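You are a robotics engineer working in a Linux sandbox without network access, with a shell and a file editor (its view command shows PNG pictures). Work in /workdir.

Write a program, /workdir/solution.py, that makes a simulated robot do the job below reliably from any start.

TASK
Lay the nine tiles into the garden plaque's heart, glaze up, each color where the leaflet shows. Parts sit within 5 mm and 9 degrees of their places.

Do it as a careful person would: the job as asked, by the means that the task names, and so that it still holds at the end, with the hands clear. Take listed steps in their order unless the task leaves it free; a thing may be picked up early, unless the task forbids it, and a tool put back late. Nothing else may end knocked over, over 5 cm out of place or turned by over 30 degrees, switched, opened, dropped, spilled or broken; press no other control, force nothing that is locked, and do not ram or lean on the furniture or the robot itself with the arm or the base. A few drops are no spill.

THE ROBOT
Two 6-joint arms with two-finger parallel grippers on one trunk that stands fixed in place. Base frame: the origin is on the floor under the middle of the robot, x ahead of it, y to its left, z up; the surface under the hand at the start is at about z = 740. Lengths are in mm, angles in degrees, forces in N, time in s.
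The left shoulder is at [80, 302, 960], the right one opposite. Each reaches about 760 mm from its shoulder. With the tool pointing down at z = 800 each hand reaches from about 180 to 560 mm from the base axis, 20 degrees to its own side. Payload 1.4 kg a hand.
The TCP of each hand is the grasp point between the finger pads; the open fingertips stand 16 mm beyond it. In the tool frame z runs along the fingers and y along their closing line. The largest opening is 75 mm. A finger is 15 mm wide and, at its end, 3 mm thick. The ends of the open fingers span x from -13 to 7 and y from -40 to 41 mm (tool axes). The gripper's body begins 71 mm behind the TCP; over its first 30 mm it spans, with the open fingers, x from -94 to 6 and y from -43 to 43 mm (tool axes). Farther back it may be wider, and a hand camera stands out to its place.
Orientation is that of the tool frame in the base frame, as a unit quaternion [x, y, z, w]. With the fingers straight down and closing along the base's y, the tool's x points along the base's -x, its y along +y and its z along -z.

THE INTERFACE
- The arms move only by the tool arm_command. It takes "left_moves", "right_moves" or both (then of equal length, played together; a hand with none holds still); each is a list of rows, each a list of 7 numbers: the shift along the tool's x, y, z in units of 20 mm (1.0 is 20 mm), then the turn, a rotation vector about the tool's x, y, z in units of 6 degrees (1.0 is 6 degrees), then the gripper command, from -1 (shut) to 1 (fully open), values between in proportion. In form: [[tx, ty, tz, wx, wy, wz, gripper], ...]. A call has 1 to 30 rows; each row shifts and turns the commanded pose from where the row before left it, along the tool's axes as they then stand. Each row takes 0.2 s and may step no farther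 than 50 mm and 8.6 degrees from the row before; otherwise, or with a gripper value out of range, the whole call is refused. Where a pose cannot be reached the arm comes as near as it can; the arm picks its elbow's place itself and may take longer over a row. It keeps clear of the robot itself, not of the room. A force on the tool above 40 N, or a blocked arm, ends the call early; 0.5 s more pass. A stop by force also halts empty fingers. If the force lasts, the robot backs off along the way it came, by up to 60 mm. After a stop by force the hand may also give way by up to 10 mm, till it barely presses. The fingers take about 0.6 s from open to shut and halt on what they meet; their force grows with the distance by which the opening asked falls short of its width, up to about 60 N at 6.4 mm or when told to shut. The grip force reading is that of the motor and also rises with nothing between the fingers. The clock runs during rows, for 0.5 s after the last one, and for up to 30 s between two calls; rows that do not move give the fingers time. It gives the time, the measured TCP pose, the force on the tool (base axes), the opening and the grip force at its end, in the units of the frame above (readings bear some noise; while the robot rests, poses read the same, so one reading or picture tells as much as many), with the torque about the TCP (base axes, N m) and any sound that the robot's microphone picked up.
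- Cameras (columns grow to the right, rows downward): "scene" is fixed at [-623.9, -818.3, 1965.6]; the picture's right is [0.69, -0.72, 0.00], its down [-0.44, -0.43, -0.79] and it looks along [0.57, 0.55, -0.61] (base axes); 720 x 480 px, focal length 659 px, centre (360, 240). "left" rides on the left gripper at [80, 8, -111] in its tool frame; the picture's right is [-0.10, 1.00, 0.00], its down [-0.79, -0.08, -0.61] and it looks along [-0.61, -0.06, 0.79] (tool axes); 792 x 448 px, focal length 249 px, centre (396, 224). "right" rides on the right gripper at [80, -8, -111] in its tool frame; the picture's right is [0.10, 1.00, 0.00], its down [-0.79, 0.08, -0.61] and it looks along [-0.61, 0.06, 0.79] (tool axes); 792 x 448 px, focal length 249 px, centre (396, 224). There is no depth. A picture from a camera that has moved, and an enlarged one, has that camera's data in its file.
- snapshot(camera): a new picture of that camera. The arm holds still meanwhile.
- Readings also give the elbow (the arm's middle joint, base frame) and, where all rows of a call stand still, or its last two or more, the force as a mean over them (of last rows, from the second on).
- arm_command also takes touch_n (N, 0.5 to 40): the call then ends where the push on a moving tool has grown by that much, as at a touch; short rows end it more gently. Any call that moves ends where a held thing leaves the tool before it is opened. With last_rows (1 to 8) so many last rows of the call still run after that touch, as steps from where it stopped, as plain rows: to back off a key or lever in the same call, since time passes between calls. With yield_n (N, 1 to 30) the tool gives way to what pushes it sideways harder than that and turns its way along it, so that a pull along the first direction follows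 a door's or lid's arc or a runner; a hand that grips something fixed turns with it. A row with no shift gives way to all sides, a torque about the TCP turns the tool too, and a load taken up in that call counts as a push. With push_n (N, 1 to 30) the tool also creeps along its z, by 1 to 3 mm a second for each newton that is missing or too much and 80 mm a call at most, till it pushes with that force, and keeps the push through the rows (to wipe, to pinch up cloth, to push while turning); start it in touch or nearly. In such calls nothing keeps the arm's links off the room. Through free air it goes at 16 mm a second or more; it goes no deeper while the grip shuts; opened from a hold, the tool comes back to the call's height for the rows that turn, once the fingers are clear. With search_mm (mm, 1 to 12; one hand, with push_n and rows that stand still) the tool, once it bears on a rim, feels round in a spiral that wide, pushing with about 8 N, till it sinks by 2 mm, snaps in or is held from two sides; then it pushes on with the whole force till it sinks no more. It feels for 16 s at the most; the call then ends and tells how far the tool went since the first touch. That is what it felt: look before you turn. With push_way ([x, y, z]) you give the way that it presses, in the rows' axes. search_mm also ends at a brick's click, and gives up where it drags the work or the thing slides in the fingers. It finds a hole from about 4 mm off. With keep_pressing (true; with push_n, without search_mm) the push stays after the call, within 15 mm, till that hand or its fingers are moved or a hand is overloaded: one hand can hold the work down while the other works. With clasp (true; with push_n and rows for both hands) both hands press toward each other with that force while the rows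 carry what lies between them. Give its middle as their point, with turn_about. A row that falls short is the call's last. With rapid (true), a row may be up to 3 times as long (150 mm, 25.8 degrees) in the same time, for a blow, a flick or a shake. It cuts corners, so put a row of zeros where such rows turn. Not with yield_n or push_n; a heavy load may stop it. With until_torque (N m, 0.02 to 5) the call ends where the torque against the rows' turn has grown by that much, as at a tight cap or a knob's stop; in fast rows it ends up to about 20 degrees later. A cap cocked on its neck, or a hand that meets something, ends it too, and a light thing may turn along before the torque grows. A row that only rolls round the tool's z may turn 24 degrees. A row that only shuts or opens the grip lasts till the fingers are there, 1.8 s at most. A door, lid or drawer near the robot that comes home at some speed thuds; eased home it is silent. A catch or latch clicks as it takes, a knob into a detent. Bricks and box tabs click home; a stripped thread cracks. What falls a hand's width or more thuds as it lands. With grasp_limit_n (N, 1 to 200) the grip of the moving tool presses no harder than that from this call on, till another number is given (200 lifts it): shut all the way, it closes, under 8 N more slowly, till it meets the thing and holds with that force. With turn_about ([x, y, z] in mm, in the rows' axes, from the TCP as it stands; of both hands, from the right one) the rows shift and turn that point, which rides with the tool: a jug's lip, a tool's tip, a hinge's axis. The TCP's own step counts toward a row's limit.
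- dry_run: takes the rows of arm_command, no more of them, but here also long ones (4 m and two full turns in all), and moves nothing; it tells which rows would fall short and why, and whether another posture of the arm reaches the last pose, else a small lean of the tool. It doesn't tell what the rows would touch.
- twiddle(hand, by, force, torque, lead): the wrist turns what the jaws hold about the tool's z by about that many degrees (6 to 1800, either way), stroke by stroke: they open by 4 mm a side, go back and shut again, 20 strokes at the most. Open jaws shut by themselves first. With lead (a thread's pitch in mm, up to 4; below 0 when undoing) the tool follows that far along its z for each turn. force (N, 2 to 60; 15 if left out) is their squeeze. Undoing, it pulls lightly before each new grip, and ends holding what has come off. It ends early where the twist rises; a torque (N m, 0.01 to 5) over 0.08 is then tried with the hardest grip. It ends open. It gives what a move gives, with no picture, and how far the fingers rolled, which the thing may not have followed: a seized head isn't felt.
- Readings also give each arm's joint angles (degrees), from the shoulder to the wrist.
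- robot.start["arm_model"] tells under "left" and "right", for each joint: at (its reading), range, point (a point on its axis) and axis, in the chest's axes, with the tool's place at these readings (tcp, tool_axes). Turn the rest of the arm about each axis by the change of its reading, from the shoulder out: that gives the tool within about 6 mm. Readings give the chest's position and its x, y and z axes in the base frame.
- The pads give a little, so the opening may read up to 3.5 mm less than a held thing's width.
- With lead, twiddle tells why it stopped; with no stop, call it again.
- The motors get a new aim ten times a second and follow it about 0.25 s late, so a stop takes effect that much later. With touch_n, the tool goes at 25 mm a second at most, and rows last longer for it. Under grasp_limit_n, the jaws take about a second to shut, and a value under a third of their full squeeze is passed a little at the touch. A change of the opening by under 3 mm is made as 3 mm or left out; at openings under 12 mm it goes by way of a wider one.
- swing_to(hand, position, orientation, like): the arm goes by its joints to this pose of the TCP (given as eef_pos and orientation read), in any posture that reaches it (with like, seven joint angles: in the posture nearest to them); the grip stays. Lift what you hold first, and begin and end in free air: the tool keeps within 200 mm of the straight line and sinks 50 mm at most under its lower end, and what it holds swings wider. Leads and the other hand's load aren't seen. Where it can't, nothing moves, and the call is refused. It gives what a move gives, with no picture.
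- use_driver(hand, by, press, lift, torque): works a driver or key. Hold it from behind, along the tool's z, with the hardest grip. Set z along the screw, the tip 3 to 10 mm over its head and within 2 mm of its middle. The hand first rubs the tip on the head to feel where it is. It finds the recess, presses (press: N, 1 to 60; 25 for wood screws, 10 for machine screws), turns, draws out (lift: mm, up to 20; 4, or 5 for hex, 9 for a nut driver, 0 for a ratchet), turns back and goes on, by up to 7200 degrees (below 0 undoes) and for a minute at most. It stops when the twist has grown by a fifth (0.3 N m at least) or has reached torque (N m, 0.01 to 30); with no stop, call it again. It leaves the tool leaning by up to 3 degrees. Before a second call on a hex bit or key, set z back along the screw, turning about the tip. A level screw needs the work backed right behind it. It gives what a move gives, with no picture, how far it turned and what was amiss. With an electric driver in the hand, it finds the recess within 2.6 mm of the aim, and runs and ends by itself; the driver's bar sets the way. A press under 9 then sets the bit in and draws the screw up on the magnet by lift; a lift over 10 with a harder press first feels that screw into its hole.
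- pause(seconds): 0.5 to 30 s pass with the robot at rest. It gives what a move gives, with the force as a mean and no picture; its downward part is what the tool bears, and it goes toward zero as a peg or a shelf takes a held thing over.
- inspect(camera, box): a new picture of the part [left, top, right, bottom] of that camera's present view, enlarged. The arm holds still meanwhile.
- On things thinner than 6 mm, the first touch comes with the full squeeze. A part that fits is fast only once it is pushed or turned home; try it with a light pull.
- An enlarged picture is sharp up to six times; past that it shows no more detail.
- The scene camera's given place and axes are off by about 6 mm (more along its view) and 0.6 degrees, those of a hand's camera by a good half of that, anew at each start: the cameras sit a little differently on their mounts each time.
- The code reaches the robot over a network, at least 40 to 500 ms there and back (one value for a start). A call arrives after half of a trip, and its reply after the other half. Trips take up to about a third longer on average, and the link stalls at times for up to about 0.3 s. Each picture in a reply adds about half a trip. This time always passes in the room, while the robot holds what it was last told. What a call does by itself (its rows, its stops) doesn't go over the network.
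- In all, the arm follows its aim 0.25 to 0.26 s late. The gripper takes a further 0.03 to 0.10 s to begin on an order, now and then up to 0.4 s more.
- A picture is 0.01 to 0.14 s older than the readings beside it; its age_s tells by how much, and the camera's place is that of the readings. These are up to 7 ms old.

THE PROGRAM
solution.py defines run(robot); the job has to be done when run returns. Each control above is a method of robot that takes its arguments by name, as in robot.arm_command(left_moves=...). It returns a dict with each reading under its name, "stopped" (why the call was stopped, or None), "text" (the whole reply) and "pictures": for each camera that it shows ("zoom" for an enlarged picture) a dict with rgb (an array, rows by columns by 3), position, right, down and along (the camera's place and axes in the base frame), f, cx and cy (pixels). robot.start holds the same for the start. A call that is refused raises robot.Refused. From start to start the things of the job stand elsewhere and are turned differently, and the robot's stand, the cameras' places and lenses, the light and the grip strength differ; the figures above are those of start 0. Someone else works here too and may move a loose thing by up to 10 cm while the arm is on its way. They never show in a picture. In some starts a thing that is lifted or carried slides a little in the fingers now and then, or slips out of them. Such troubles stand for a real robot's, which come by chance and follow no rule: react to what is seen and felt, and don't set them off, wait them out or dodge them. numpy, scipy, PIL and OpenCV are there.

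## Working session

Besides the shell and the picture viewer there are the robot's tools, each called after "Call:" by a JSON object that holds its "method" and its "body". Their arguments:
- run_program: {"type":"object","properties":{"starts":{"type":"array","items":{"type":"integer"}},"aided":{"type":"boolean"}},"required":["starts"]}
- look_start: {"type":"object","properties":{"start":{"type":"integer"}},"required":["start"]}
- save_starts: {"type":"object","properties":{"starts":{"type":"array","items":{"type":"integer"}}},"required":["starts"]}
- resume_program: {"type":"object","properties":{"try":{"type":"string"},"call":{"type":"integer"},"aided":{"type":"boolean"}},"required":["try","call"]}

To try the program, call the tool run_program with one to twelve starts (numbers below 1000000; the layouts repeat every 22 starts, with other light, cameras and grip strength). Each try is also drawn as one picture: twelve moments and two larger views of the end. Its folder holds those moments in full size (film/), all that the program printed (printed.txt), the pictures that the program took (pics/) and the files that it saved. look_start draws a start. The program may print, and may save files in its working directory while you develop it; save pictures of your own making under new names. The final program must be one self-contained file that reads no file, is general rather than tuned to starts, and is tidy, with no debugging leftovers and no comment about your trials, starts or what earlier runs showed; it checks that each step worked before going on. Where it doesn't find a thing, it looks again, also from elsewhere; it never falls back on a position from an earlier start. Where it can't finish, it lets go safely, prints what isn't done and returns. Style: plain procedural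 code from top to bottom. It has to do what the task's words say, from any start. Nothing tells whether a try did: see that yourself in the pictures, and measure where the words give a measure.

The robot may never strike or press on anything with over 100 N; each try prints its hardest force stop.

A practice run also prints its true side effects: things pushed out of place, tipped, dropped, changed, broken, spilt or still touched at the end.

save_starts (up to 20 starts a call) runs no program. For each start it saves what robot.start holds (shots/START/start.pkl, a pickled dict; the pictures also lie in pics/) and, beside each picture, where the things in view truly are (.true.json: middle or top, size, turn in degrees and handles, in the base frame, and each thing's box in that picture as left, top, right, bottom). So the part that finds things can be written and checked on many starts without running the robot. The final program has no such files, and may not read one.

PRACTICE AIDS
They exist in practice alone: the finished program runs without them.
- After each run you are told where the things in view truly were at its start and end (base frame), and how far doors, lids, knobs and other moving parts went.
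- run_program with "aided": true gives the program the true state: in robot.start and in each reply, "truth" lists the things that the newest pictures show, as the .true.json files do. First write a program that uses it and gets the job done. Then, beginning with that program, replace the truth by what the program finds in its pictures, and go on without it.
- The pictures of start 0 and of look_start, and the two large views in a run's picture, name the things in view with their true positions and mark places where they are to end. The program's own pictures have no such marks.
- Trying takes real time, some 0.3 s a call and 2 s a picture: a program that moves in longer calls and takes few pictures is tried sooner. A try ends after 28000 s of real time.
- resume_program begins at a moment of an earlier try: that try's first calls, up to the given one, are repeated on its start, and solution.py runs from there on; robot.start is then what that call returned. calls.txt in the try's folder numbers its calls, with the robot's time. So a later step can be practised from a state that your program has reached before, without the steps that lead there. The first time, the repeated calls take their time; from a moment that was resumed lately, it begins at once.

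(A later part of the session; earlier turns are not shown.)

```bash
cd /workdir/runs; for s in 0 3; do echo "=== $s"; grep -E "PLAN|SETBACK|EXAMINE|NO WAY|TEXT|again|pressed|dragged|Traceback|spotted|cal " 017_start$s/log.txt | cut -c1-260; done
```

```text
=== 0
  60.7 cal left 6 worst 1.5530473121689283 [ 0.01  0.13 -0.38 -3.11 -0.59 -2.32] [-0.    0.    0.16] [530.67  97.3  740.  ] -45.407443541492235
 137.4 cal right 6 worst 1.4902858711439535 [-0.47  0.59 -0.28 -2.24  0.25 -0.25] [ 0.01 -0.19  0.91] [530.84  97.99 740.  ] -45.38650745905925
 137.4 spotted [0.72 0.99 0.93 0.99 0.99 0.94 0.88 0.78 1.  ]
 137.4 NO WAY green
 176.1   pressed [-12.96  -2.11   0.25  -0.3    3.07  -0.12] [ 0.15  2.75 -0.42  1.94  0.1  -0.46] [-7.3, -1.1, 4.8]
 180.0   dragged [-126.5     8.3   -15.47    0.38   -0.11   -0.1 ] [-129.52   11.2     0.  ] [-0.56 -0.39  1.25  2.42 -0.33 -0.48] [6.2, 0.7, -1.2]
 187.0 again green 0.8057607603697157 [131.02  -7.94  -0.     0.     0.     0.79]
 187.0 NO WAY green
 202.1   pressed [-14.26  -2.87   1.08  -0.76   3.08   0.13] [ 0.09  2.11  0.43  1.93 -0.03  0.22] [-7.8, -2.1, 5.1]
 206.0   dragged [-129.29    7.89  -15.1    -0.16    0.27    0.03] [-129.48   11.58    0.  ] [-0.51 -0.42  1.32  2.   -0.23 -0.35] [6.3, 0.5, -2.3]
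 213.2 again green 0.779314521307704 [128.45  -8.19  -0.     0.     0.    -1.22]
 213.2 NO WAY green
 226.8   pressed [-13.99  -2.39   0.4   -0.65   3.67   0.22] [ 0.26  2.27  0.27  1.89  0.19 -0.04] [-7.0, -1.4, 4.6]
 230.7   dragged [-128.79    7.89  -15.01   -0.09    0.46    0.07] [-129.48   11.59    0.  ] [-0.52 -0.32  0.98  2.61 -0.13 -0.43] [6.9, 1.0, -2.9]
 237.9 again green 0.7792367097664827 [126.55  -8.15   0.    -0.     0.    -1.08]
 237.9 NO WAY green
 252.8   pressed [-13.84  -2.32   0.4   -0.24   3.08  -0.07] [ 0.19  2.33  0.17  1.91  0.18 -0.5 ] [-4.9, -1.3, 4.8]
 255.1 TEXT stopped in row 8 (left hand): the force on the tool passed its limit at 40 N (the readings are from after the stop); the commanded pose is now the measured one ['stops so far: 1, the hardest at 40 N', 'stopped in row 8 (left hand): the force on the
 255.1 SETBACK the left arm stopped short: stopped in row 8 (left hand): the force on the tool passed its limit at 40 N (the readings are from after the stop); the commanded pose is now the measured one
 255.1 NO WAY green
 258.7 TEXT None ['stops so far: 1, the hardest at 40 N']
 260.8 TEXT None ['stops so far: 1, the hardest at 40 N']
 263.9 TEXT None ['stops so far: 1, the hardest at 40 N']
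 265.3 TEXT None ['stops so far: 1, the hardest at 40 N']
 266.8 TEXT None ['stops so far: 1, the hardest at 40 N']
 268.3 TEXT None ['stops so far: 1, the hardest at 40 N']
 269.8 TEXT None ['stops so far: 1, the hardest at 40 N']
 271.3 TEXT None ['stops so far: 1, the hardest at 40 N']
 272.8 TEXT None ['stops so far: 1, the hardest at 40 N']
 274.2 TEXT None ['stops so far: 1, the hardest at 40 N']
 275.7 TEXT None ['stops so far: 1, the hardest at 40 N']
 278.4 TEXT None ['stops so far: 1, the hardest at 40 N']
 278.4   pressed [-15.05  -2.82   0.73  -0.26   0.97   0.22] [0.12 1.83 1.2  1.37 0.13 0.33] [-8.5, -1.8, 4.1]
 282.3 TEXT None ['stops so far: 1, the hardest at 40 N']
 282.3   dragged [-130.55    7.99  -15.44   -0.03   -1.61    0.1 ] [-129.48   11.59    0.  ] [-0.39 -0.37  1.49  1.47  0.07 -0.51] [5.1, 0.6, -1.7]
 286.0 TEXT None ['stops so far: 1, the hardest at 40 N']
 286.0 PLAN blue left 225.0 32 direct
 291.5 TEXT None ['stops so far: 1, the hardest at 40 N']
 296.2 TEXT None ['stops so far: 1, the hardest at 40 N']
 299.3 TEXT None ['stops so far: 1, the hardest at 40 N']
 300.7 TEXT None ['stops so far: 1, the hardest at 40 N']
 302.2 TEXT None ['stops so far: 1, the hardest at 40 N']
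 303.7 TEXT None ['stops so far: 1, the hardest at 40 N']
 305.3 TEXT None ['stops so far: 1, the hardest at 40 N']
 306.7 TEXT None ['stops so far: 1, the hardest at 40 N']
 308.2 TEXT None ['stops so far: 1, the hardest at 40 N']
 309.7 TEXT None ['stops so far: 1, the hardest at 40 N']
 311.2 TEXT None ['stops so far: 1, the hardest at 40 N']
 313.7 TEXT None ['stops so far: 1, the hardest at 40 N']
 315.9 TEXT None ['stops so far: 1, the hardest at 40 N']
 317.3 TEXT None ['stops so far: 1, the hardest at 40 N']
 318.9 TEXT None ['stops so far: 1, the hardest at 40 N']
 320.4 TEXT None ['stops so far: 1, the hardest at 40 N']
 321.9 TEXT None ['stops so far: 1, the hardest at 40 N']
 323.4 TEXT None ['stops so far: 1, the hardest at 40 N']
 324.9 TEXT None ['stops so far: 1, the hardest at 40 N']
 326.4 TEXT None ['stops so far: 1, the hardest at 40 N']
 326.4 SETBACK the fingers did not come to rest around the blue tile
 326.4 PLAN blue left 225.0 32 direct
 330.0 TEXT None ['stops so far: 1, the hardest at 40 N']
 331.9 TEXT None ['stops so far: 1, the hardest at 40 N']
 334.9 TEXT None ['stops so far: 1, the hardest at 40 N']
 336.4 TEXT None ['stops so far: 1, the hardest at 40 N']
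 337.9 TEXT None ['stops so far: 1, the hardest at 40 N']
 339.4 TEXT None ['stops so far: 1, the hardest at 40 N']
 340.9 TEXT None ['stops so far: 1, the hardest at 40 N']
 342.4 TEXT None ['stops so far: 1, the hardest at 40 N']
 343.9 TEXT None ['stops so far: 1, the hardest at 40 N']
 345.4 TEXT None ['stops so far: 1, the hardest at 40 N']
 346.8 TEXT None ['stops so far: 1, the hardest at 40 N']
 349.5 TEXT None ['stops so far: 1, the hardest at 40 N']
 351.7 TEXT None ['stops so far: 1, the hardest at 40 N']
 353.4 TEXT None ['stops so far: 1, the hardest at 40 N']
 355.6 TEXT None ['stops so far: 1, the hardest at 40 N']
 359.9 TEXT None ['stops so far: 1, the hardest at 40 N']
 362.1 TEXT None ['stops so far: 1, the hardest at 40 N']
 363.7 TEXT None ['stops so far: 1, the hardest at 40 N']
 365.2 TEXT None ['stops so far: 1, the hardest at 40 N']
 366.7 TEXT None ['stops so far: 1, the hardest at 40 N']
 368.1 TEXT None ['stops so far: 1, the hardest at 40 N']
 369.6 TEXT None ['stops so far: 1, the hardest at 40 N']
 371.1 TEXT None ['stops so far: 1, the hardest at 40 N']
 372.6 TEXT None ['stops so far: 1, the hardest at 40 N']
 374.6 TEXT None ['stops so far: 1, the hardest at 40 N']
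 376.1 TEXT None ['stops so far: 1, the hardest at 40 N']
 378.2 TEXT None ['stops so far: 1, the hardest at 40 N']
 379.7 TEXT None ['stops so far: 1, the hardest at 40 N']
 381.2 TEXT None ['stops so far: 1, the hardest at 40 N']
 382.6 TEXT None ['stops so far: 1, the hardest at 40 N']
 384.1 TEXT None ['stops so far: 1, the hardest at 40 N']
 385.6 TEXT None ['stops so far: 1, the hardest at 40 N']
 387.1 TEXT None ['stops so far: 1, the hardest at 40 N']
 388.6 TEXT None ['stops so far: 1, the hardest at 40 N']
 390.7 TEXT None ['stops so far: 1, the hardest at 40 N']
 392.2 TEXT None ['stops so far: 1, the hardest at 40 N']
 393.6 TEXT None ['stops so far: 1, the hardest at 40 N']
 395.1 TEXT None ['stops so far: 1, the hardest at 40 N']
 396.6 TEXT None ['stops so far: 1, the hardest at 40 N']
 398.1 TEXT None ['stops so far: 1, the hardest at 40 N']
 399.6 TEXT None ['stops so far: 1, the hardest at 40 N']
 401.0 TEXT None ['stops so far: 1, the hardest at 40 N']
 403.1 TEXT None ['stops so far: 1, the hardest at 40 N']
 404.6 TEXT None ['stops so far: 1, the hardest at 40 N']
 406.1 TEXT None ['stops so far: 1, the hardest at 40 N']
 407.6 TEXT None ['stops so far: 1, the hardest at 40 N']
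 409.1 TEXT None ['stops so far: 1, the hardest at 40 N']
 410.6 TEXT None ['stops so far: 1, the hardest at 40 N']
 412.1 TEXT None ['stops so far: 1, the hardest at 40 N']
 413.7 TEXT None ['stops so far: 1, the hardest at 40 N']
 415.9 TEXT None ['stops so far: 1, the hardest at 40 N']
 417.3 TEXT None ['stops so far: 1, the hardest at 40 N']
 418.8 TEXT None ['stops so far: 1, the hardest at 40 N']
 420.3 TEXT None ['stops so far: 1, the hardest at 40 N']
 422.5 TEXT None ['stops so far: 1, the hardest at 40 N']
 423.9 TEXT None ['stops so far: 1, the hardest at 40 N']
 425.4 TEXT None ['stops so far: 1, the hardest at 40 N']
 427.6 TEXT None ['stops so far: 1, the hardest at 40 N']
 430.5 TEXT None ['stops so far: 1, the hardest at 40 N']
 430.5 EXAMINE blue flat 0.99 [1.58 1.4  0.02] free 1.00 raised 1.1 [ 1.02  1.54  0.6   1.44 -0.15  0.07]
 430.5 PLAN teal left 90.0 0 direct
 437.2 TEXT None ['stops so far: 1, the hardest at 40 N']
 440.1 TEXT None ['stops so far: 1, the hardest at 40 N']
 441.6 TEXT None ['stops so far: 1, the hardest at 40 N']
 444.1 TEXT None ['stops so far: 1, the hardest at 40 N']
 446.3 TEXT None ['stops so far: 1, the hardest at 40 N']
 447.8 TEXT None ['stops so far: 1, the hardest at 40 N']
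 450.1 TEXT None ['stops so far: 1, the hardest at 40 N']
 453.0 TEXT None ['stops so far: 1, the hardest at 40 N']
 457.1 TEXT None ['stops so far: 1, the hardest at 40 N']
 459.4 TEXT None ['stops so far: 1, the hardest at 40 N']
 461.5 TEXT None ['stops so far: 1, the hardest at 40 N']
 463.7 TEXT None ['stops so far: 1, the hardest at 40 N']
 466.0 TEXT None ['stops so far: 1, the hardest at 40 N']
 468.9 TEXT None ['stops so far: 1, the hardest at 40 N']
 468.9 EXAMINE teal flat 0.96 [1.6  0.83 0.69] free 0.97 raised 1.1 [1.44 0.74 0.63 0.15 0.54 0.72]
 468.9 PLAN white right 270.0 42 direct
 475.1 TEXT None ['stops so far: 1, the hardest at 40 N']
 479.8 TEXT None ['stops so far: 1, the hardest at 40 N']
 486.1 TEXT None ['stops so far: 1, the hardest at 40 N']
 489.1 TEXT None ['stops so far: 1, the hardest at 40 N']
 490.6 TEXT None ['stops so far: 1, the hardest at 40 N']
 492.1 TEXT None ['stops so far: 1, the hardest at 40 N']
 493.6 TEXT None ['stops so far: 1, the hardest at 40 N']
 495.9 TEXT None ['stops so far: 1, the hardest at 40 N']
 498.1 TEXT None ['stops so far: 1, the hardest at 40 N']
 499.6 TEXT None ['stops so far: 1, the hardest at 40 N']
 501.1 TEXT None ['stops so far: 1, the hardest at 40 N']
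 502.6 TEXT None ['stops so far: 1, the hardest at 40 N']
 504.1 TEXT None ['stops so far: 1, the hardest at 40 N']
 505.6 TEXT None ['stops so far: 1, the hardest at 40 N']
 507.1 TEXT None ['stops so far: 1, the hardest at 40 N']
 509.6 TEXT None ['stops so far: 1, the hardest at 40 N']
 513.5 TEXT None ['stops so far: 1, the hardest at 40 N']
 516.0 TEXT None ['stops so far: 1, the hardest at 40 N']
 517.5 TEXT None ['stops so far: 1, the hardest at 40 N']
 519.8 TEXT None ['stops so far: 1, the hardest at 40 N']
 521.3 TEXT None ['stops so far: 1, the hardest at 40 N']
 522.8 TEXT None ['stops so far: 1, the hardest at 40 N']
 525.8 TEXT None ['stops so far: 1, the hardest at 40 N']
 527.3 TEXT None ['stops so far: 1, the hardest at 40 N']
 528.8 TEXT None ['stops so far: 1, the hardest at 40 N']
 530.3 TEXT None ['stops so far: 1, the hardest at 40 N']
 531.7 TEXT None ['stops so far: 1, the hardest at 40 N']
 533.2 TEXT None ['stops so far: 1, the hardest at 40 N']
 536.1 TEXT None ['stops so far: 1, the hardest at 40 N']
 537.6 TEXT None ['stops so far: 1, the hardest at 40 N']
 539.1 TEXT None ['stops so far: 1, the hardest at 40 N']
 540.6 TEXT None ['stops so far: 1, the hardest at 40 N']
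 542.1 TEXT None ['stops so far: 1, the hardest at 40 N']
 544.6 TEXT None ['stops so far: 1, the hardest at 40 N']
 547.3 TEXT None ['stops so far: 1, the hardest at 40 N']
 550.0 TEXT None ['stops so far: 1, the hardest at 40 N']
 550.0 EXAMINE white flat 1.00 [-2.31 -1.27  0.63] free 1.00 raised 0.0 [-1.97 -0.91 -0.24  0.38 -0.43  0.63]
 550.0 PLAN red right 45.0 0 stop
 558.5 TEXT None ['stops so far: 1, the hardest at 40 N']
 561.3 TEXT None ['stops so far: 1, the hardest at 40 N']
 563.6 TEXT None ['stops so far: 1, the hardest at 40 N']
 565.8 TEXT None ['stops so far: 1, the hardest at 40 N']
 567.3 TEXT None ['stops so far: 1, the hardest at 40 N']
 568.7 TEXT None ['stops so far: 1, the hardest at 40 N']
 570.2 TEXT None ['stops so far: 1, the hardest at 40 N']
 571.7 TEXT None ['stops so far: 1, the hardest at 40 N']
 573.2 TEXT None ['stops so far: 1, the hardest at 40 N']
 574.6 TEXT None ['stops so far: 1, the hardest at 40 N']
 576.1 TEXT None ['stops so far: 1, the hardest at 40 N']
 577.5 TEXT None ['stops so far: 1, the hardest at 40 N']
 580.0 TEXT None ['stops so far: 1, the hardest at 40 N']
 583.0 TEXT stopped in row 6 (right hand): the held thing left the tool; the commanded pose is now the measured one ['stops so far: 1, the hardest at 40 N', 'stopped in row 6 (right hand): the held thing left the tool; the commanded pose is now the measured on
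 583.0 SETBACK the right arm stopped short: stopped in row 6 (right hand): the held thing left the tool; the commanded pose is now the measured one
 584.3 TEXT None ['stops so far: 1, the hardest at 40 N']
 586.8 TEXT None ['stops so far: 1, the hardest at 40 N']
 586.8 PLAN red right 45.0 0 stop
 590.2 TEXT None ['stops so far: 1, the hardest at 40 N']
 590.2 SETBACK the red tile is not where it was seen
 595.4 TEXT None ['stops so far: 1, the hardest at 40 N']
 595.4 again red 1.0 [-7.42 16.73  0.    0.   -0.   14.32]
 595.4 PLAN red right 45.0 0 stop
 600.8 TEXT None ['stops so far: 1, the hardest at 40 N']
 603.7 TEXT None ['stops so far: 1, the hardest at 40 N']
 605.2 TEXT None ['stops so far: 1, the hardest at 40 N']
 606.7 TEXT None ['stops so far: 1, the hardest at 40 N']
 608.2 TEXT None ['stops so far: 1, the hardest at 40 N']
 610.5 TEXT None ['stops so far: 1, the hardest at 40 N']
 612.7 TEXT None ['stops so far: 1, the hardest at 40 N']
 614.2 TEXT None ['stops so far: 1, the hardest at 40 N']
 615.6 TEXT None ['stops so far: 1, the hardest at 40 N']
 618.2 TEXT None ['stops so far: 1, the hardest at 40 N']
 622.9 TEXT None ['stops so far: 1, the hardest at 40 N']
 626.2 TEXT None ['stops so far: 1, the hardest at 40 N']
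 627.5 TEXT None ['stops so far: 1, the hardest at 40 N']
 630.8 TEXT None ['stops so far: 1, the hardest at 40 N']
 630.8 PLAN red left 45.0 15 direct
 636.4 TEXT None ['stops so far: 1, the hardest at 40 N']
 641.3 TEXT None ['stops so far: 1, the hardest at 40 N']
 647.0 TEXT None ['stops so far: 1, the hardest at 40 N']
 652.7 TEXT None ['stops so far: 1, the hardest at 40 N']
 655.7 TEXT None ['stops so far: 1, the hardest at 40 N']
 658.0 TEXT None ['stops so far: 1, the hardest at 40 N']
 660.2 TEXT None ['stops so far: 1, the hardest at 40 N']
 661.7 TEXT None ['stops so far: 1, the hardest at 40 N']
 663.2 TEXT None ['stops so far: 1, the hardest at 40 N']
 664.6 TEXT None ['stops so far: 1, the hardest at 40 N']
 667.1 TEXT None ['stops so far: 1, the hardest at 40 N']
 673.0 TEXT None ['stops so far: 1, the hardest at 40 N']
 675.5 TEXT None ['stops so far: 1, the hardest at 40 N']
 677.0 TEXT None ['stops so far: 1, the hardest at 40 N']
 679.1 TEXT None ['stops so far: 1, the hardest at 40 N']
 681.9 TEXT None ['stops so far: 1, the hardest at 40 N']
 683.4 TEXT None ['stops so far: 1, the hardest at 40 N']
 684.9 TEXT None ['stops so far: 1, the hardest at 40 N']
 686.3 TEXT None ['stops so far: 1, the hardest at 40 N']
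 689.2 TEXT None ['stops so far: 1, the hardest at 40 N']
 690.7 TEXT None ['stops so far: 1, the hardest at 40 N']
 692.4 TEXT None ['stops so far: 1, the hardest at 40 N']
 693.9 TEXT None ['stops so far: 1, the hardest at 40 N']
 696.7 TEXT None ['stops so far: 1, the hardest at 40 N']
< truncated lines 238-1123 >
...'stops so far: 1, the hardest at 40 N']
1247.6 TEXT None ['stops so far: 1, the hardest at 40 N']
1249.1 TEXT None ['stops so far: 1, the hardest at 40 N']
1250.7 TEXT None ['stops so far: 1, the hardest at 40 N']
1252.3 TEXT None ['stops so far: 1, the hardest at 40 N']
1253.9 TEXT None ['stops so far: 1, the hardest at 40 N']
1256.0 TEXT None ['stops so far: 1, the hardest at 40 N']
1257.8 TEXT None ['stops so far: 1, the hardest at 40 N']
1259.4 TEXT None ['stops so far: 1, the hardest at 40 N']
1261.0 TEXT None ['stops so far: 1, the hardest at 40 N']
1262.6 TEXT None ['stops so far: 1, the hardest at 40 N']
1264.2 TEXT None ['stops so far: 1, the hardest at 40 N']
1265.7 TEXT None ['stops so far: 1, the hardest at 40 N']
1267.3 TEXT None ['stops so far: 1, the hardest at 40 N']
1268.9 TEXT None ['stops so far: 1, the hardest at 40 N']
1268.9 SETBACK the fingers did not come to rest around the pink tile
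1268.9 PLAN pink left 337.5 52 direct
1274.4 TEXT None ['stops so far: 1, the hardest at 40 N']
1278.4 TEXT None ['stops so far: 1, the hardest at 40 N']
1278.4 SETBACK the pink tile is not where it was seen
1281.8 TEXT None ['stops so far: 1, the hardest at 40 N']
1287.2 TEXT None ['stops so far: 1, the hardest at 40 N']
1287.2 again pink 0.9411764705882353 [ 23.5  -26.22   0.     0.     0.     0.01]
1287.2 PLAN pink left 337.5 52 direct
1294.4 TEXT None ['stops so far: 1, the hardest at 40 N']
1298.1 TEXT None ['stops so far: 1, the hardest at 40 N']
1299.7 TEXT None ['stops so far: 1, the hardest at 40 N']
1300.8 TEXT stopped in row 2 (left hand): the force on the tool passed its limit at 47 N (the readings are from after the stop); the commanded pose is now the measured one ['stops so far: 2, the hardest at 47 N', 'stopped in row 2 (left hand): the force on the
1300.8 SETBACK the left arm stopped short: stopped in row 2 (left hand): the force on the tool passed its limit at 47 N (the readings are from after the stop); the commanded pose is now the measured one
1300.8 PLAN pink left 337.5 52 direct
1305.5 TEXT None ['stops so far: 2, the hardest at 47 N']
1308.2 TEXT None ['stops so far: 2, the hardest at 47 N']
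1311.4 TEXT None ['stops so far: 2, the hardest at 47 N']
1313.0 TEXT None ['stops so far: 2, the hardest at 47 N']
1314.6 TEXT None ['stops so far: 2, the hardest at 47 N']
1317.0 TEXT None ['stops so far: 2, the hardest at 47 N']
1318.5 TEXT None ['stops so far: 2, the hardest at 47 N']
1320.1 TEXT None ['stops so far: 2, the hardest at 47 N']
1321.7 TEXT None ['stops so far: 2, the hardest at 47 N']
1323.3 TEXT None ['stops so far: 2, the hardest at 47 N']
1324.8 TEXT None ['stops so far: 2, the hardest at 47 N']
1326.4 TEXT None ['stops so far: 2, the hardest at 47 N']
1328.0 TEXT None ['stops so far: 2, the hardest at 47 N']
1329.6 TEXT None ['stops so far: 2, the hardest at 47 N']
1332.1 TEXT None ['stops so far: 2, the hardest at 47 N']
1334.9 TEXT None ['stops so far: 2, the hardest at 47 N']
1340.1 TEXT None ['stops so far: 2, the hardest at 47 N']
1344.0 TEXT None ['stops so far: 2, the hardest at 47 N']
1347.6 TEXT None ['stops so far: 2, the hardest at 47 N']
1347.6 SETBACK the pink tile does not come level over its place
1350.1 TEXT None ['stops so far: 2, the hardest at 47 N']
1352.5 TEXT None ['stops so far: 2, the hardest at 47 N']
1352.5 PLAN pink left 337.5 52 direct
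1355.9 TEXT None ['stops so far: 2, the hardest at 47 N']
1355.9 EXAMINE pink flat 0.02 [-27.96  24.91  -6.39] free 0.18 raised 7.4 [-27.37  25.25   2.98   7.12  -0.29  -7.95]
1355.9 SETBACK the pink tile is not where it was seen
1355.9 PLAN purple right 315.0 0 direct
1364.1 TEXT None ['stops so far: 2, the hardest at 47 N']
1369.3 TEXT None ['stops so far: 2, the hardest at 47 N']
1374.8 TEXT None ['stops so far: 2, the hardest at 47 N']
1378.2 TEXT None ['stops so far: 2, the hardest at 47 N']
1380.0 TEXT None ['stops so far: 2, the hardest at 47 N']
1381.6 TEXT None ['stops so far: 2, the hardest at 47 N']
1383.3 TEXT None ['stops so far: 2, the hardest at 47 N']
1384.9 TEXT None ['stops so far: 2, the hardest at 47 N']
1386.5 TEXT None ['stops so far: 2, the hardest at 47 N']
1388.1 TEXT None ['stops so far: 2, the hardest at 47 N']
1389.8 TEXT None ['stops so far: 2, the hardest at 47 N']
1391.4 TEXT None ['stops so far: 2, the hardest at 47 N']
1393.8 TEXT None ['stops so far: 2, the hardest at 47 N']
1396.3 TEXT None ['stops so far: 2, the hardest at 47 N']
1397.9 TEXT None ['stops so far: 2, the hardest at 47 N']
1399.5 TEXT None ['stops so far: 2, the hardest at 47 N']
1401.0 TEXT None ['stops so far: 2, the hardest at 47 N']
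1402.6 TEXT None ['stops so far: 2, the hardest at 47 N']
1404.2 TEXT None ['stops so far: 2, the hardest at 47 N']
1405.8 TEXT None ['stops so far: 2, the hardest at 47 N']
1407.3 TEXT None ['stops so far: 2, the hardest at 47 N']
1407.3 SETBACK the fingers did not come to rest around the purple tile
1407.3 PLAN purple right 315.0 0 direct
1411.8 TEXT None ['stops so far: 2, the hardest at 47 N']
1414.4 TEXT None ['stops so far: 2, the hardest at 47 N']
1417.8 TEXT None ['stops so far: 2, the hardest at 47 N']
1419.3 TEXT None ['stops so far: 2, the hardest at 47 N']
1420.9 TEXT None ['stops so far: 2, the hardest at 47 N']
1422.4 TEXT None ['stops so far: 2, the hardest at 47 N']
1424.0 TEXT None ['stops so far: 2, the hardest at 47 N']
1425.6 TEXT None ['stops so far: 2, the hardest at 47 N']
1427.2 TEXT None ['stops so far: 2, the hardest at 47 N']
1428.7 TEXT None ['stops so far: 2, the hardest at 47 N']
1430.4 TEXT None ['stops so far: 2, the hardest at 47 N']
1432.8 TEXT None ['stops so far: 2, the hardest at 47 N']
1435.1 TEXT None ['stops so far: 2, the hardest at 47 N']
1436.7 TEXT None ['stops so far: 2, the hardest at 47 N']
1438.3 TEXT None ['stops so far: 2, the hardest at 47 N']
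1439.9 TEXT None ['stops so far: 2, the hardest at 47 N']
1441.4 TEXT None ['stops so far: 2, the hardest at 47 N']
1443.0 TEXT None ['stops so far: 2, the hardest at 47 N']
1444.6 TEXT None ['stops so far: 2, the hardest at 47 N']
1446.2 TEXT None ['stops so far: 2, the hardest at 47 N']
1446.2 SETBACK the fingers did not come to rest around the purple tile
1446.2 PLAN purple right 315.0 0 direct
1450.5 TEXT None ['stops so far: 2, the hardest at 47 N']
1453.2 TEXT None ['stops so far: 2, the hardest at 47 N']
1456.7 TEXT None ['stops so far: 2, the hardest at 47 N']
1458.3 TEXT None ['stops so far: 2, the hardest at 47 N']
1459.9 TEXT None ['stops so far: 2, the hardest at 47 N']
1461.4 TEXT None ['stops so far: 2, the hardest at 47 N']
1463.0 TEXT None ['stops so far: 2, the hardest at 47 N']
1464.6 TEXT None ['stops so far: 2, the hardest at 47 N']
1466.2 TEXT None ['stops so far: 2, the hardest at 47 N']
1467.7 TEXT None ['stops so far: 2, the hardest at 47 N']
1469.3 TEXT None ['stops so far: 2, the hardest at 47 N']
1471.7 TEXT None ['stops so far: 2, the hardest at 47 N']
1474.2 TEXT None ['stops so far: 2, the hardest at 47 N']
1475.8 TEXT None ['stops so far: 2, the hardest at 47 N']
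1477.3 TEXT None ['stops so far: 2, the hardest at 47 N']
1479.0 TEXT None ['stops so far: 2, the hardest at 47 N']
1480.7 TEXT None ['stops so far: 2, the hardest at 47 N']
1482.3 TEXT None ['stops so far: 2, the hardest at 47 N']
1483.9 TEXT None ['stops so far: 2, the hardest at 47 N']
1485.4 TEXT None ['stops so far: 2, the hardest at 47 N']
1485.4 SETBACK the fingers did not come to rest around the purple tile
1485.4 PLAN purple right 315.0 0 direct
1490.2 TEXT None ['stops so far: 2, the hardest at 47 N']
1493.3 TEXT None ['stops so far: 2, the hardest at 47 N']
1496.7 TEXT None ['stops so far: 2, the hardest at 47 N']
1498.2 TEXT None ['stops so far: 2, the hardest at 47 N']
1499.8 TEXT None ['stops so far: 2, the hardest at 47 N']
1501.4 TEXT None ['stops so far: 2, the hardest at 47 N']
1502.9 TEXT None ['stops so far: 2, the hardest at 47 N']
1504.5 TEXT None ['stops so far: 2, the hardest at 47 N']
1506.1 TEXT None ['stops so far: 2, the hardest at 47 N']
1507.7 TEXT None ['stops so far: 2, the hardest at 47 N']
1509.4 TEXT None ['stops so far: 2, the hardest at 47 N']
1511.8 TEXT None ['stops so far: 2, the hardest at 47 N']
1514.2 TEXT None ['stops so far: 2, the hardest at 47 N']
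1515.7 TEXT None ['stops so far: 2, the hardest at 47 N']
1517.3 TEXT None ['stops so far: 2, the hardest at 47 N']
1518.9 TEXT None ['stops so far: 2, the hardest at 47 N']
1520.5 TEXT None ['stops so far: 2, the hardest at 47 N']
1522.0 TEXT None ['stops so far: 2, the hardest at 47 N']
1523.7 TEXT None ['stops so far: 2, the hardest at 47 N']
1525.4 TEXT None ['stops so far: 2, the hardest at 47 N']
1525.4 SETBACK the fingers did not come to rest around the purple tile
1525.4 PLAN purple right 315.0 0 direct
1530.1 TEXT None ['stops so far: 2, the hardest at 47 N']
1533.3 TEXT None ['stops so far: 2, the hardest at 47 N']
1536.6 TEXT None ['stops so far: 2, the hardest at 47 N']
1538.2 TEXT None ['stops so far: 2, the hardest at 47 N']
1539.8 TEXT None ['stops so far: 2, the hardest at 47 N']
1541.3 TEXT None ['stops so far: 2, the hardest at 47 N']
1543.0 TEXT None ['stops so far: 2, the hardest at 47 N']
1544.5 TEXT None ['stops so far: 2, the hardest at 47 N']
1546.1 TEXT None ['stops so far: 2, the hardest at 47 N']
1547.7 TEXT None ['stops so far: 2, the hardest at 47 N']
1549.3 TEXT None ['stops so far: 2, the hardest at 47 N']
1551.7 TEXT None ['stops so far: 2, the hardest at 47 N']
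1554.1 TEXT None ['stops so far: 2, the hardest at 47 N']
1555.7 TEXT None ['stops so far: 2, the hardest at 47 N']
1557.2 TEXT None ['stops so far: 2, the hardest at 47 N']
1558.8 TEXT None ['stops so far: 2, the hardest at 47 N']
1560.4 TEXT None ['stops so far: 2, the hardest at 47 N']
1561.9 TEXT None ['stops so far: 2, the hardest at 47 N']
1563.5 TEXT None ['stops so far: 2, the hardest at 47 N']
1565.1 TEXT None ['stops so far: 2, the hardest at 47 N']
1565.1 SETBACK the fingers did not come to rest around the purple tile
1565.1 NO WAY yellow
1565.1 SETBACK the yellow tile is out of reach
1565.1 NO WAY yellow
1565.1 SETBACK the yellow tile is out of reach
1565.1 NO WAY yellow
1565.1 SETBACK the yellow tile is out of reach
1565.1 NO WAY yellow
1565.1 SETBACK the yellow tile is out of reach
1565.1 NO WAY yellow
1565.1 SETBACK the yellow tile is out of reach
1565.1 NO WAY orange
1571.3 TEXT None ['stops so far: 2, the hardest at 47 N']
1577.0 TEXT None ['stops so far: 2, the hardest at 47 N']
1582.1 TEXT None ['stops so far: 2, the hardest at 47 N']
1585.4 TEXT None ['stops so far: 2, the hardest at 47 N']
1587.0 TEXT None ['stops so far: 2, the hardest at 47 N']
1588.6 TEXT None ['stops so far: 2, the hardest at 47 N']
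1590.2 TEXT None ['stops so far: 2, the hardest at 47 N']
1591.8 TEXT None ['stops so far: 2, the hardest at 47 N']
1593.3 TEXT None ['stops so far: 2, the hardest at 47 N']
1595.0 TEXT None ['stops so far: 2, the hardest at 47 N']
1596.5 TEXT None ['stops so far: 2, the hardest at 47 N']
1598.1 TEXT None ['stops so far: 2, the hardest at 47 N']
1600.5 TEXT None ['stops so far: 2, the hardest at 47 N']
1600.5   pressed [-16.31   0.1    1.05   0.65   8.21   0.15] [0.01 3.2  0.18 1.15 0.73 0.41] [-3.6, -0.8, 7.9]
1604.5 TEXT None ['stops so far: 2, the hardest at 47 N']
1604.5   dragged [-91.7   -0.47  -0.77  -0.04  -3.69  -0.16] [-130.     -0.19    0.  ] [0.29 0.68 1.91 9.31 0.87 0.27] [7.5, 0.1, 4.8]
1608.5 TEXT None ['stops so far: 2, the hardest at 47 N']
1611.7 TEXT None ['stops so far: 2, the hardest at 47 N']
1611.7 again orange 0.7795275590551181 [13.48  1.82 -0.   -0.    0.    0.31]
1611.7 NO WAY orange
1615.3 TEXT None ['stops so far: 2, the hardest at 47 N']
1618.7 TEXT None ['stops so far: 2, the hardest at 47 N']
1620.2 TEXT None ['stops so far: 2, the hardest at 47 N']
1621.8 TEXT None ['stops so far: 2, the hardest at 47 N']
1623.4 TEXT None ['stops so far: 2, the hardest at 47 N']
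1625.0 TEXT None ['stops so far: 2, the hardest at 47 N']
1626.6 TEXT None ['stops so far: 2, the hardest at 47 N']
1628.1 TEXT None ['stops so far: 2, the hardest at 47 N']
1629.7 TEXT None ['stops so far: 2, the hardest at 47 N']
1631.3 TEXT None ['stops so far: 2, the hardest at 47 N']
1633.7 TEXT None ['stops so far: 2, the hardest at 47 N']
1633.7   pressed [-21.32  -0.68   1.91   0.59  10.22   0.15] [-0.    3.4  -0.02  2.46  0.83  0.5 ] [-9.0, -0.7, 12.3]
1637.6 TEXT None ['stops so far: 2, the hardest at 47 N']
1637.6   dragged [-82.69  29.23  -0.47  -0.    -3.76  -1.02] [-125.55   33.73    0.  ] [-0.7   0.2   1.97 11.66  2.25 -0.59] [5.2, -1.1, 5.6]
1642.0 TEXT None ['stops so far: 2, the hardest at 47 N']
1645.4 TEXT None ['stops so far: 2, the hardest at 47 N']
1645.4 again orange 0.9112903225806451 [24.71 -1.73  0.   -0.    0.   -1.53]
1645.4 NO WAY orange
1649.3 TEXT None ['stops so far: 2, the hardest at 47 N']
1652.6 TEXT None ['stops so far: 2, the hardest at 47 N']
1654.1 TEXT None ['stops so far: 2, the hardest at 47 N']
1655.7 TEXT None ['stops so far: 2, the hardest at 47 N']
1657.3 TEXT None ['stops so far: 2, the hardest at 47 N']
1658.9 TEXT None ['stops so far: 2, the hardest at 47 N']
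1660.4 TEXT None ['stops so far: 2, the hardest at 47 N']
1662.0 TEXT None ['stops so far: 2, the hardest at 47 N']
1663.6 TEXT None ['stops so far: 2, the hardest at 47 N']
1665.2 TEXT None ['stops so far: 2, the hardest at 47 N']
1667.8 TEXT None ['stops so far: 2, the hardest at 47 N']
1667.8   pressed [-28.98  -1.67   1.96   0.16  12.26   0.09] [0.02 3.25 0.22 4.05 1.17 0.37] [-7.0, -0.4, 18.1]
1671.6 TEXT None ["left hand out of reach, approached as far as the arm can: row 15 (row 15: the arm would meet the robot's body; short by 3.0 mm and 0.0 degrees)", 'stops so far: 2, the hardest at 47 N']
1671.6 SETBACK the left arm stopped short: out of reach
1671.6 NO WAY orange
1677.3 TEXT None ['stops so far: 2, the hardest at 47 N']
1680.2 TEXT None ['stops so far: 2, the hardest at 47 N']
1680.2 SETBACK the orange tile is not where it was seen
1684.1 TEXT None ['stops so far: 2, the hardest at 47 N']
1687.3 TEXT None ['stops so far: 2, the hardest at 47 N']
1687.3 again orange 0.8173076923076923 [-86.27  22.22   0.    -0.    -0.    -5.5 ]
1687.3 NO WAY orange
1692.2 TEXT None ['stops so far: 2, the hardest at 47 N']
1696.3 TEXT None ['stops so far: 2, the hardest at 47 N']
1697.9 TEXT None ['stops so far: 2, the hardest at 47 N']
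1699.5 TEXT None ['stops so far: 2, the hardest at 47 N']
1701.0 TEXT None ['stops so far: 2, the hardest at 47 N']
1702.2 TEXT stopped in row 3 (left hand): the force on the tool passed its limit at 46 N (the readings are from after the stop); the commanded pose is now the measured one ['stops so far: 3, the hardest at 47 N', 'stopped in row 3 (left hand): the force on the
1702.2 SETBACK the left arm stopped short: stopped in row 3 (left hand): the force on the tool passed its limit at 46 N (the readings are from after the stop); the commanded pose is now the measured one
```

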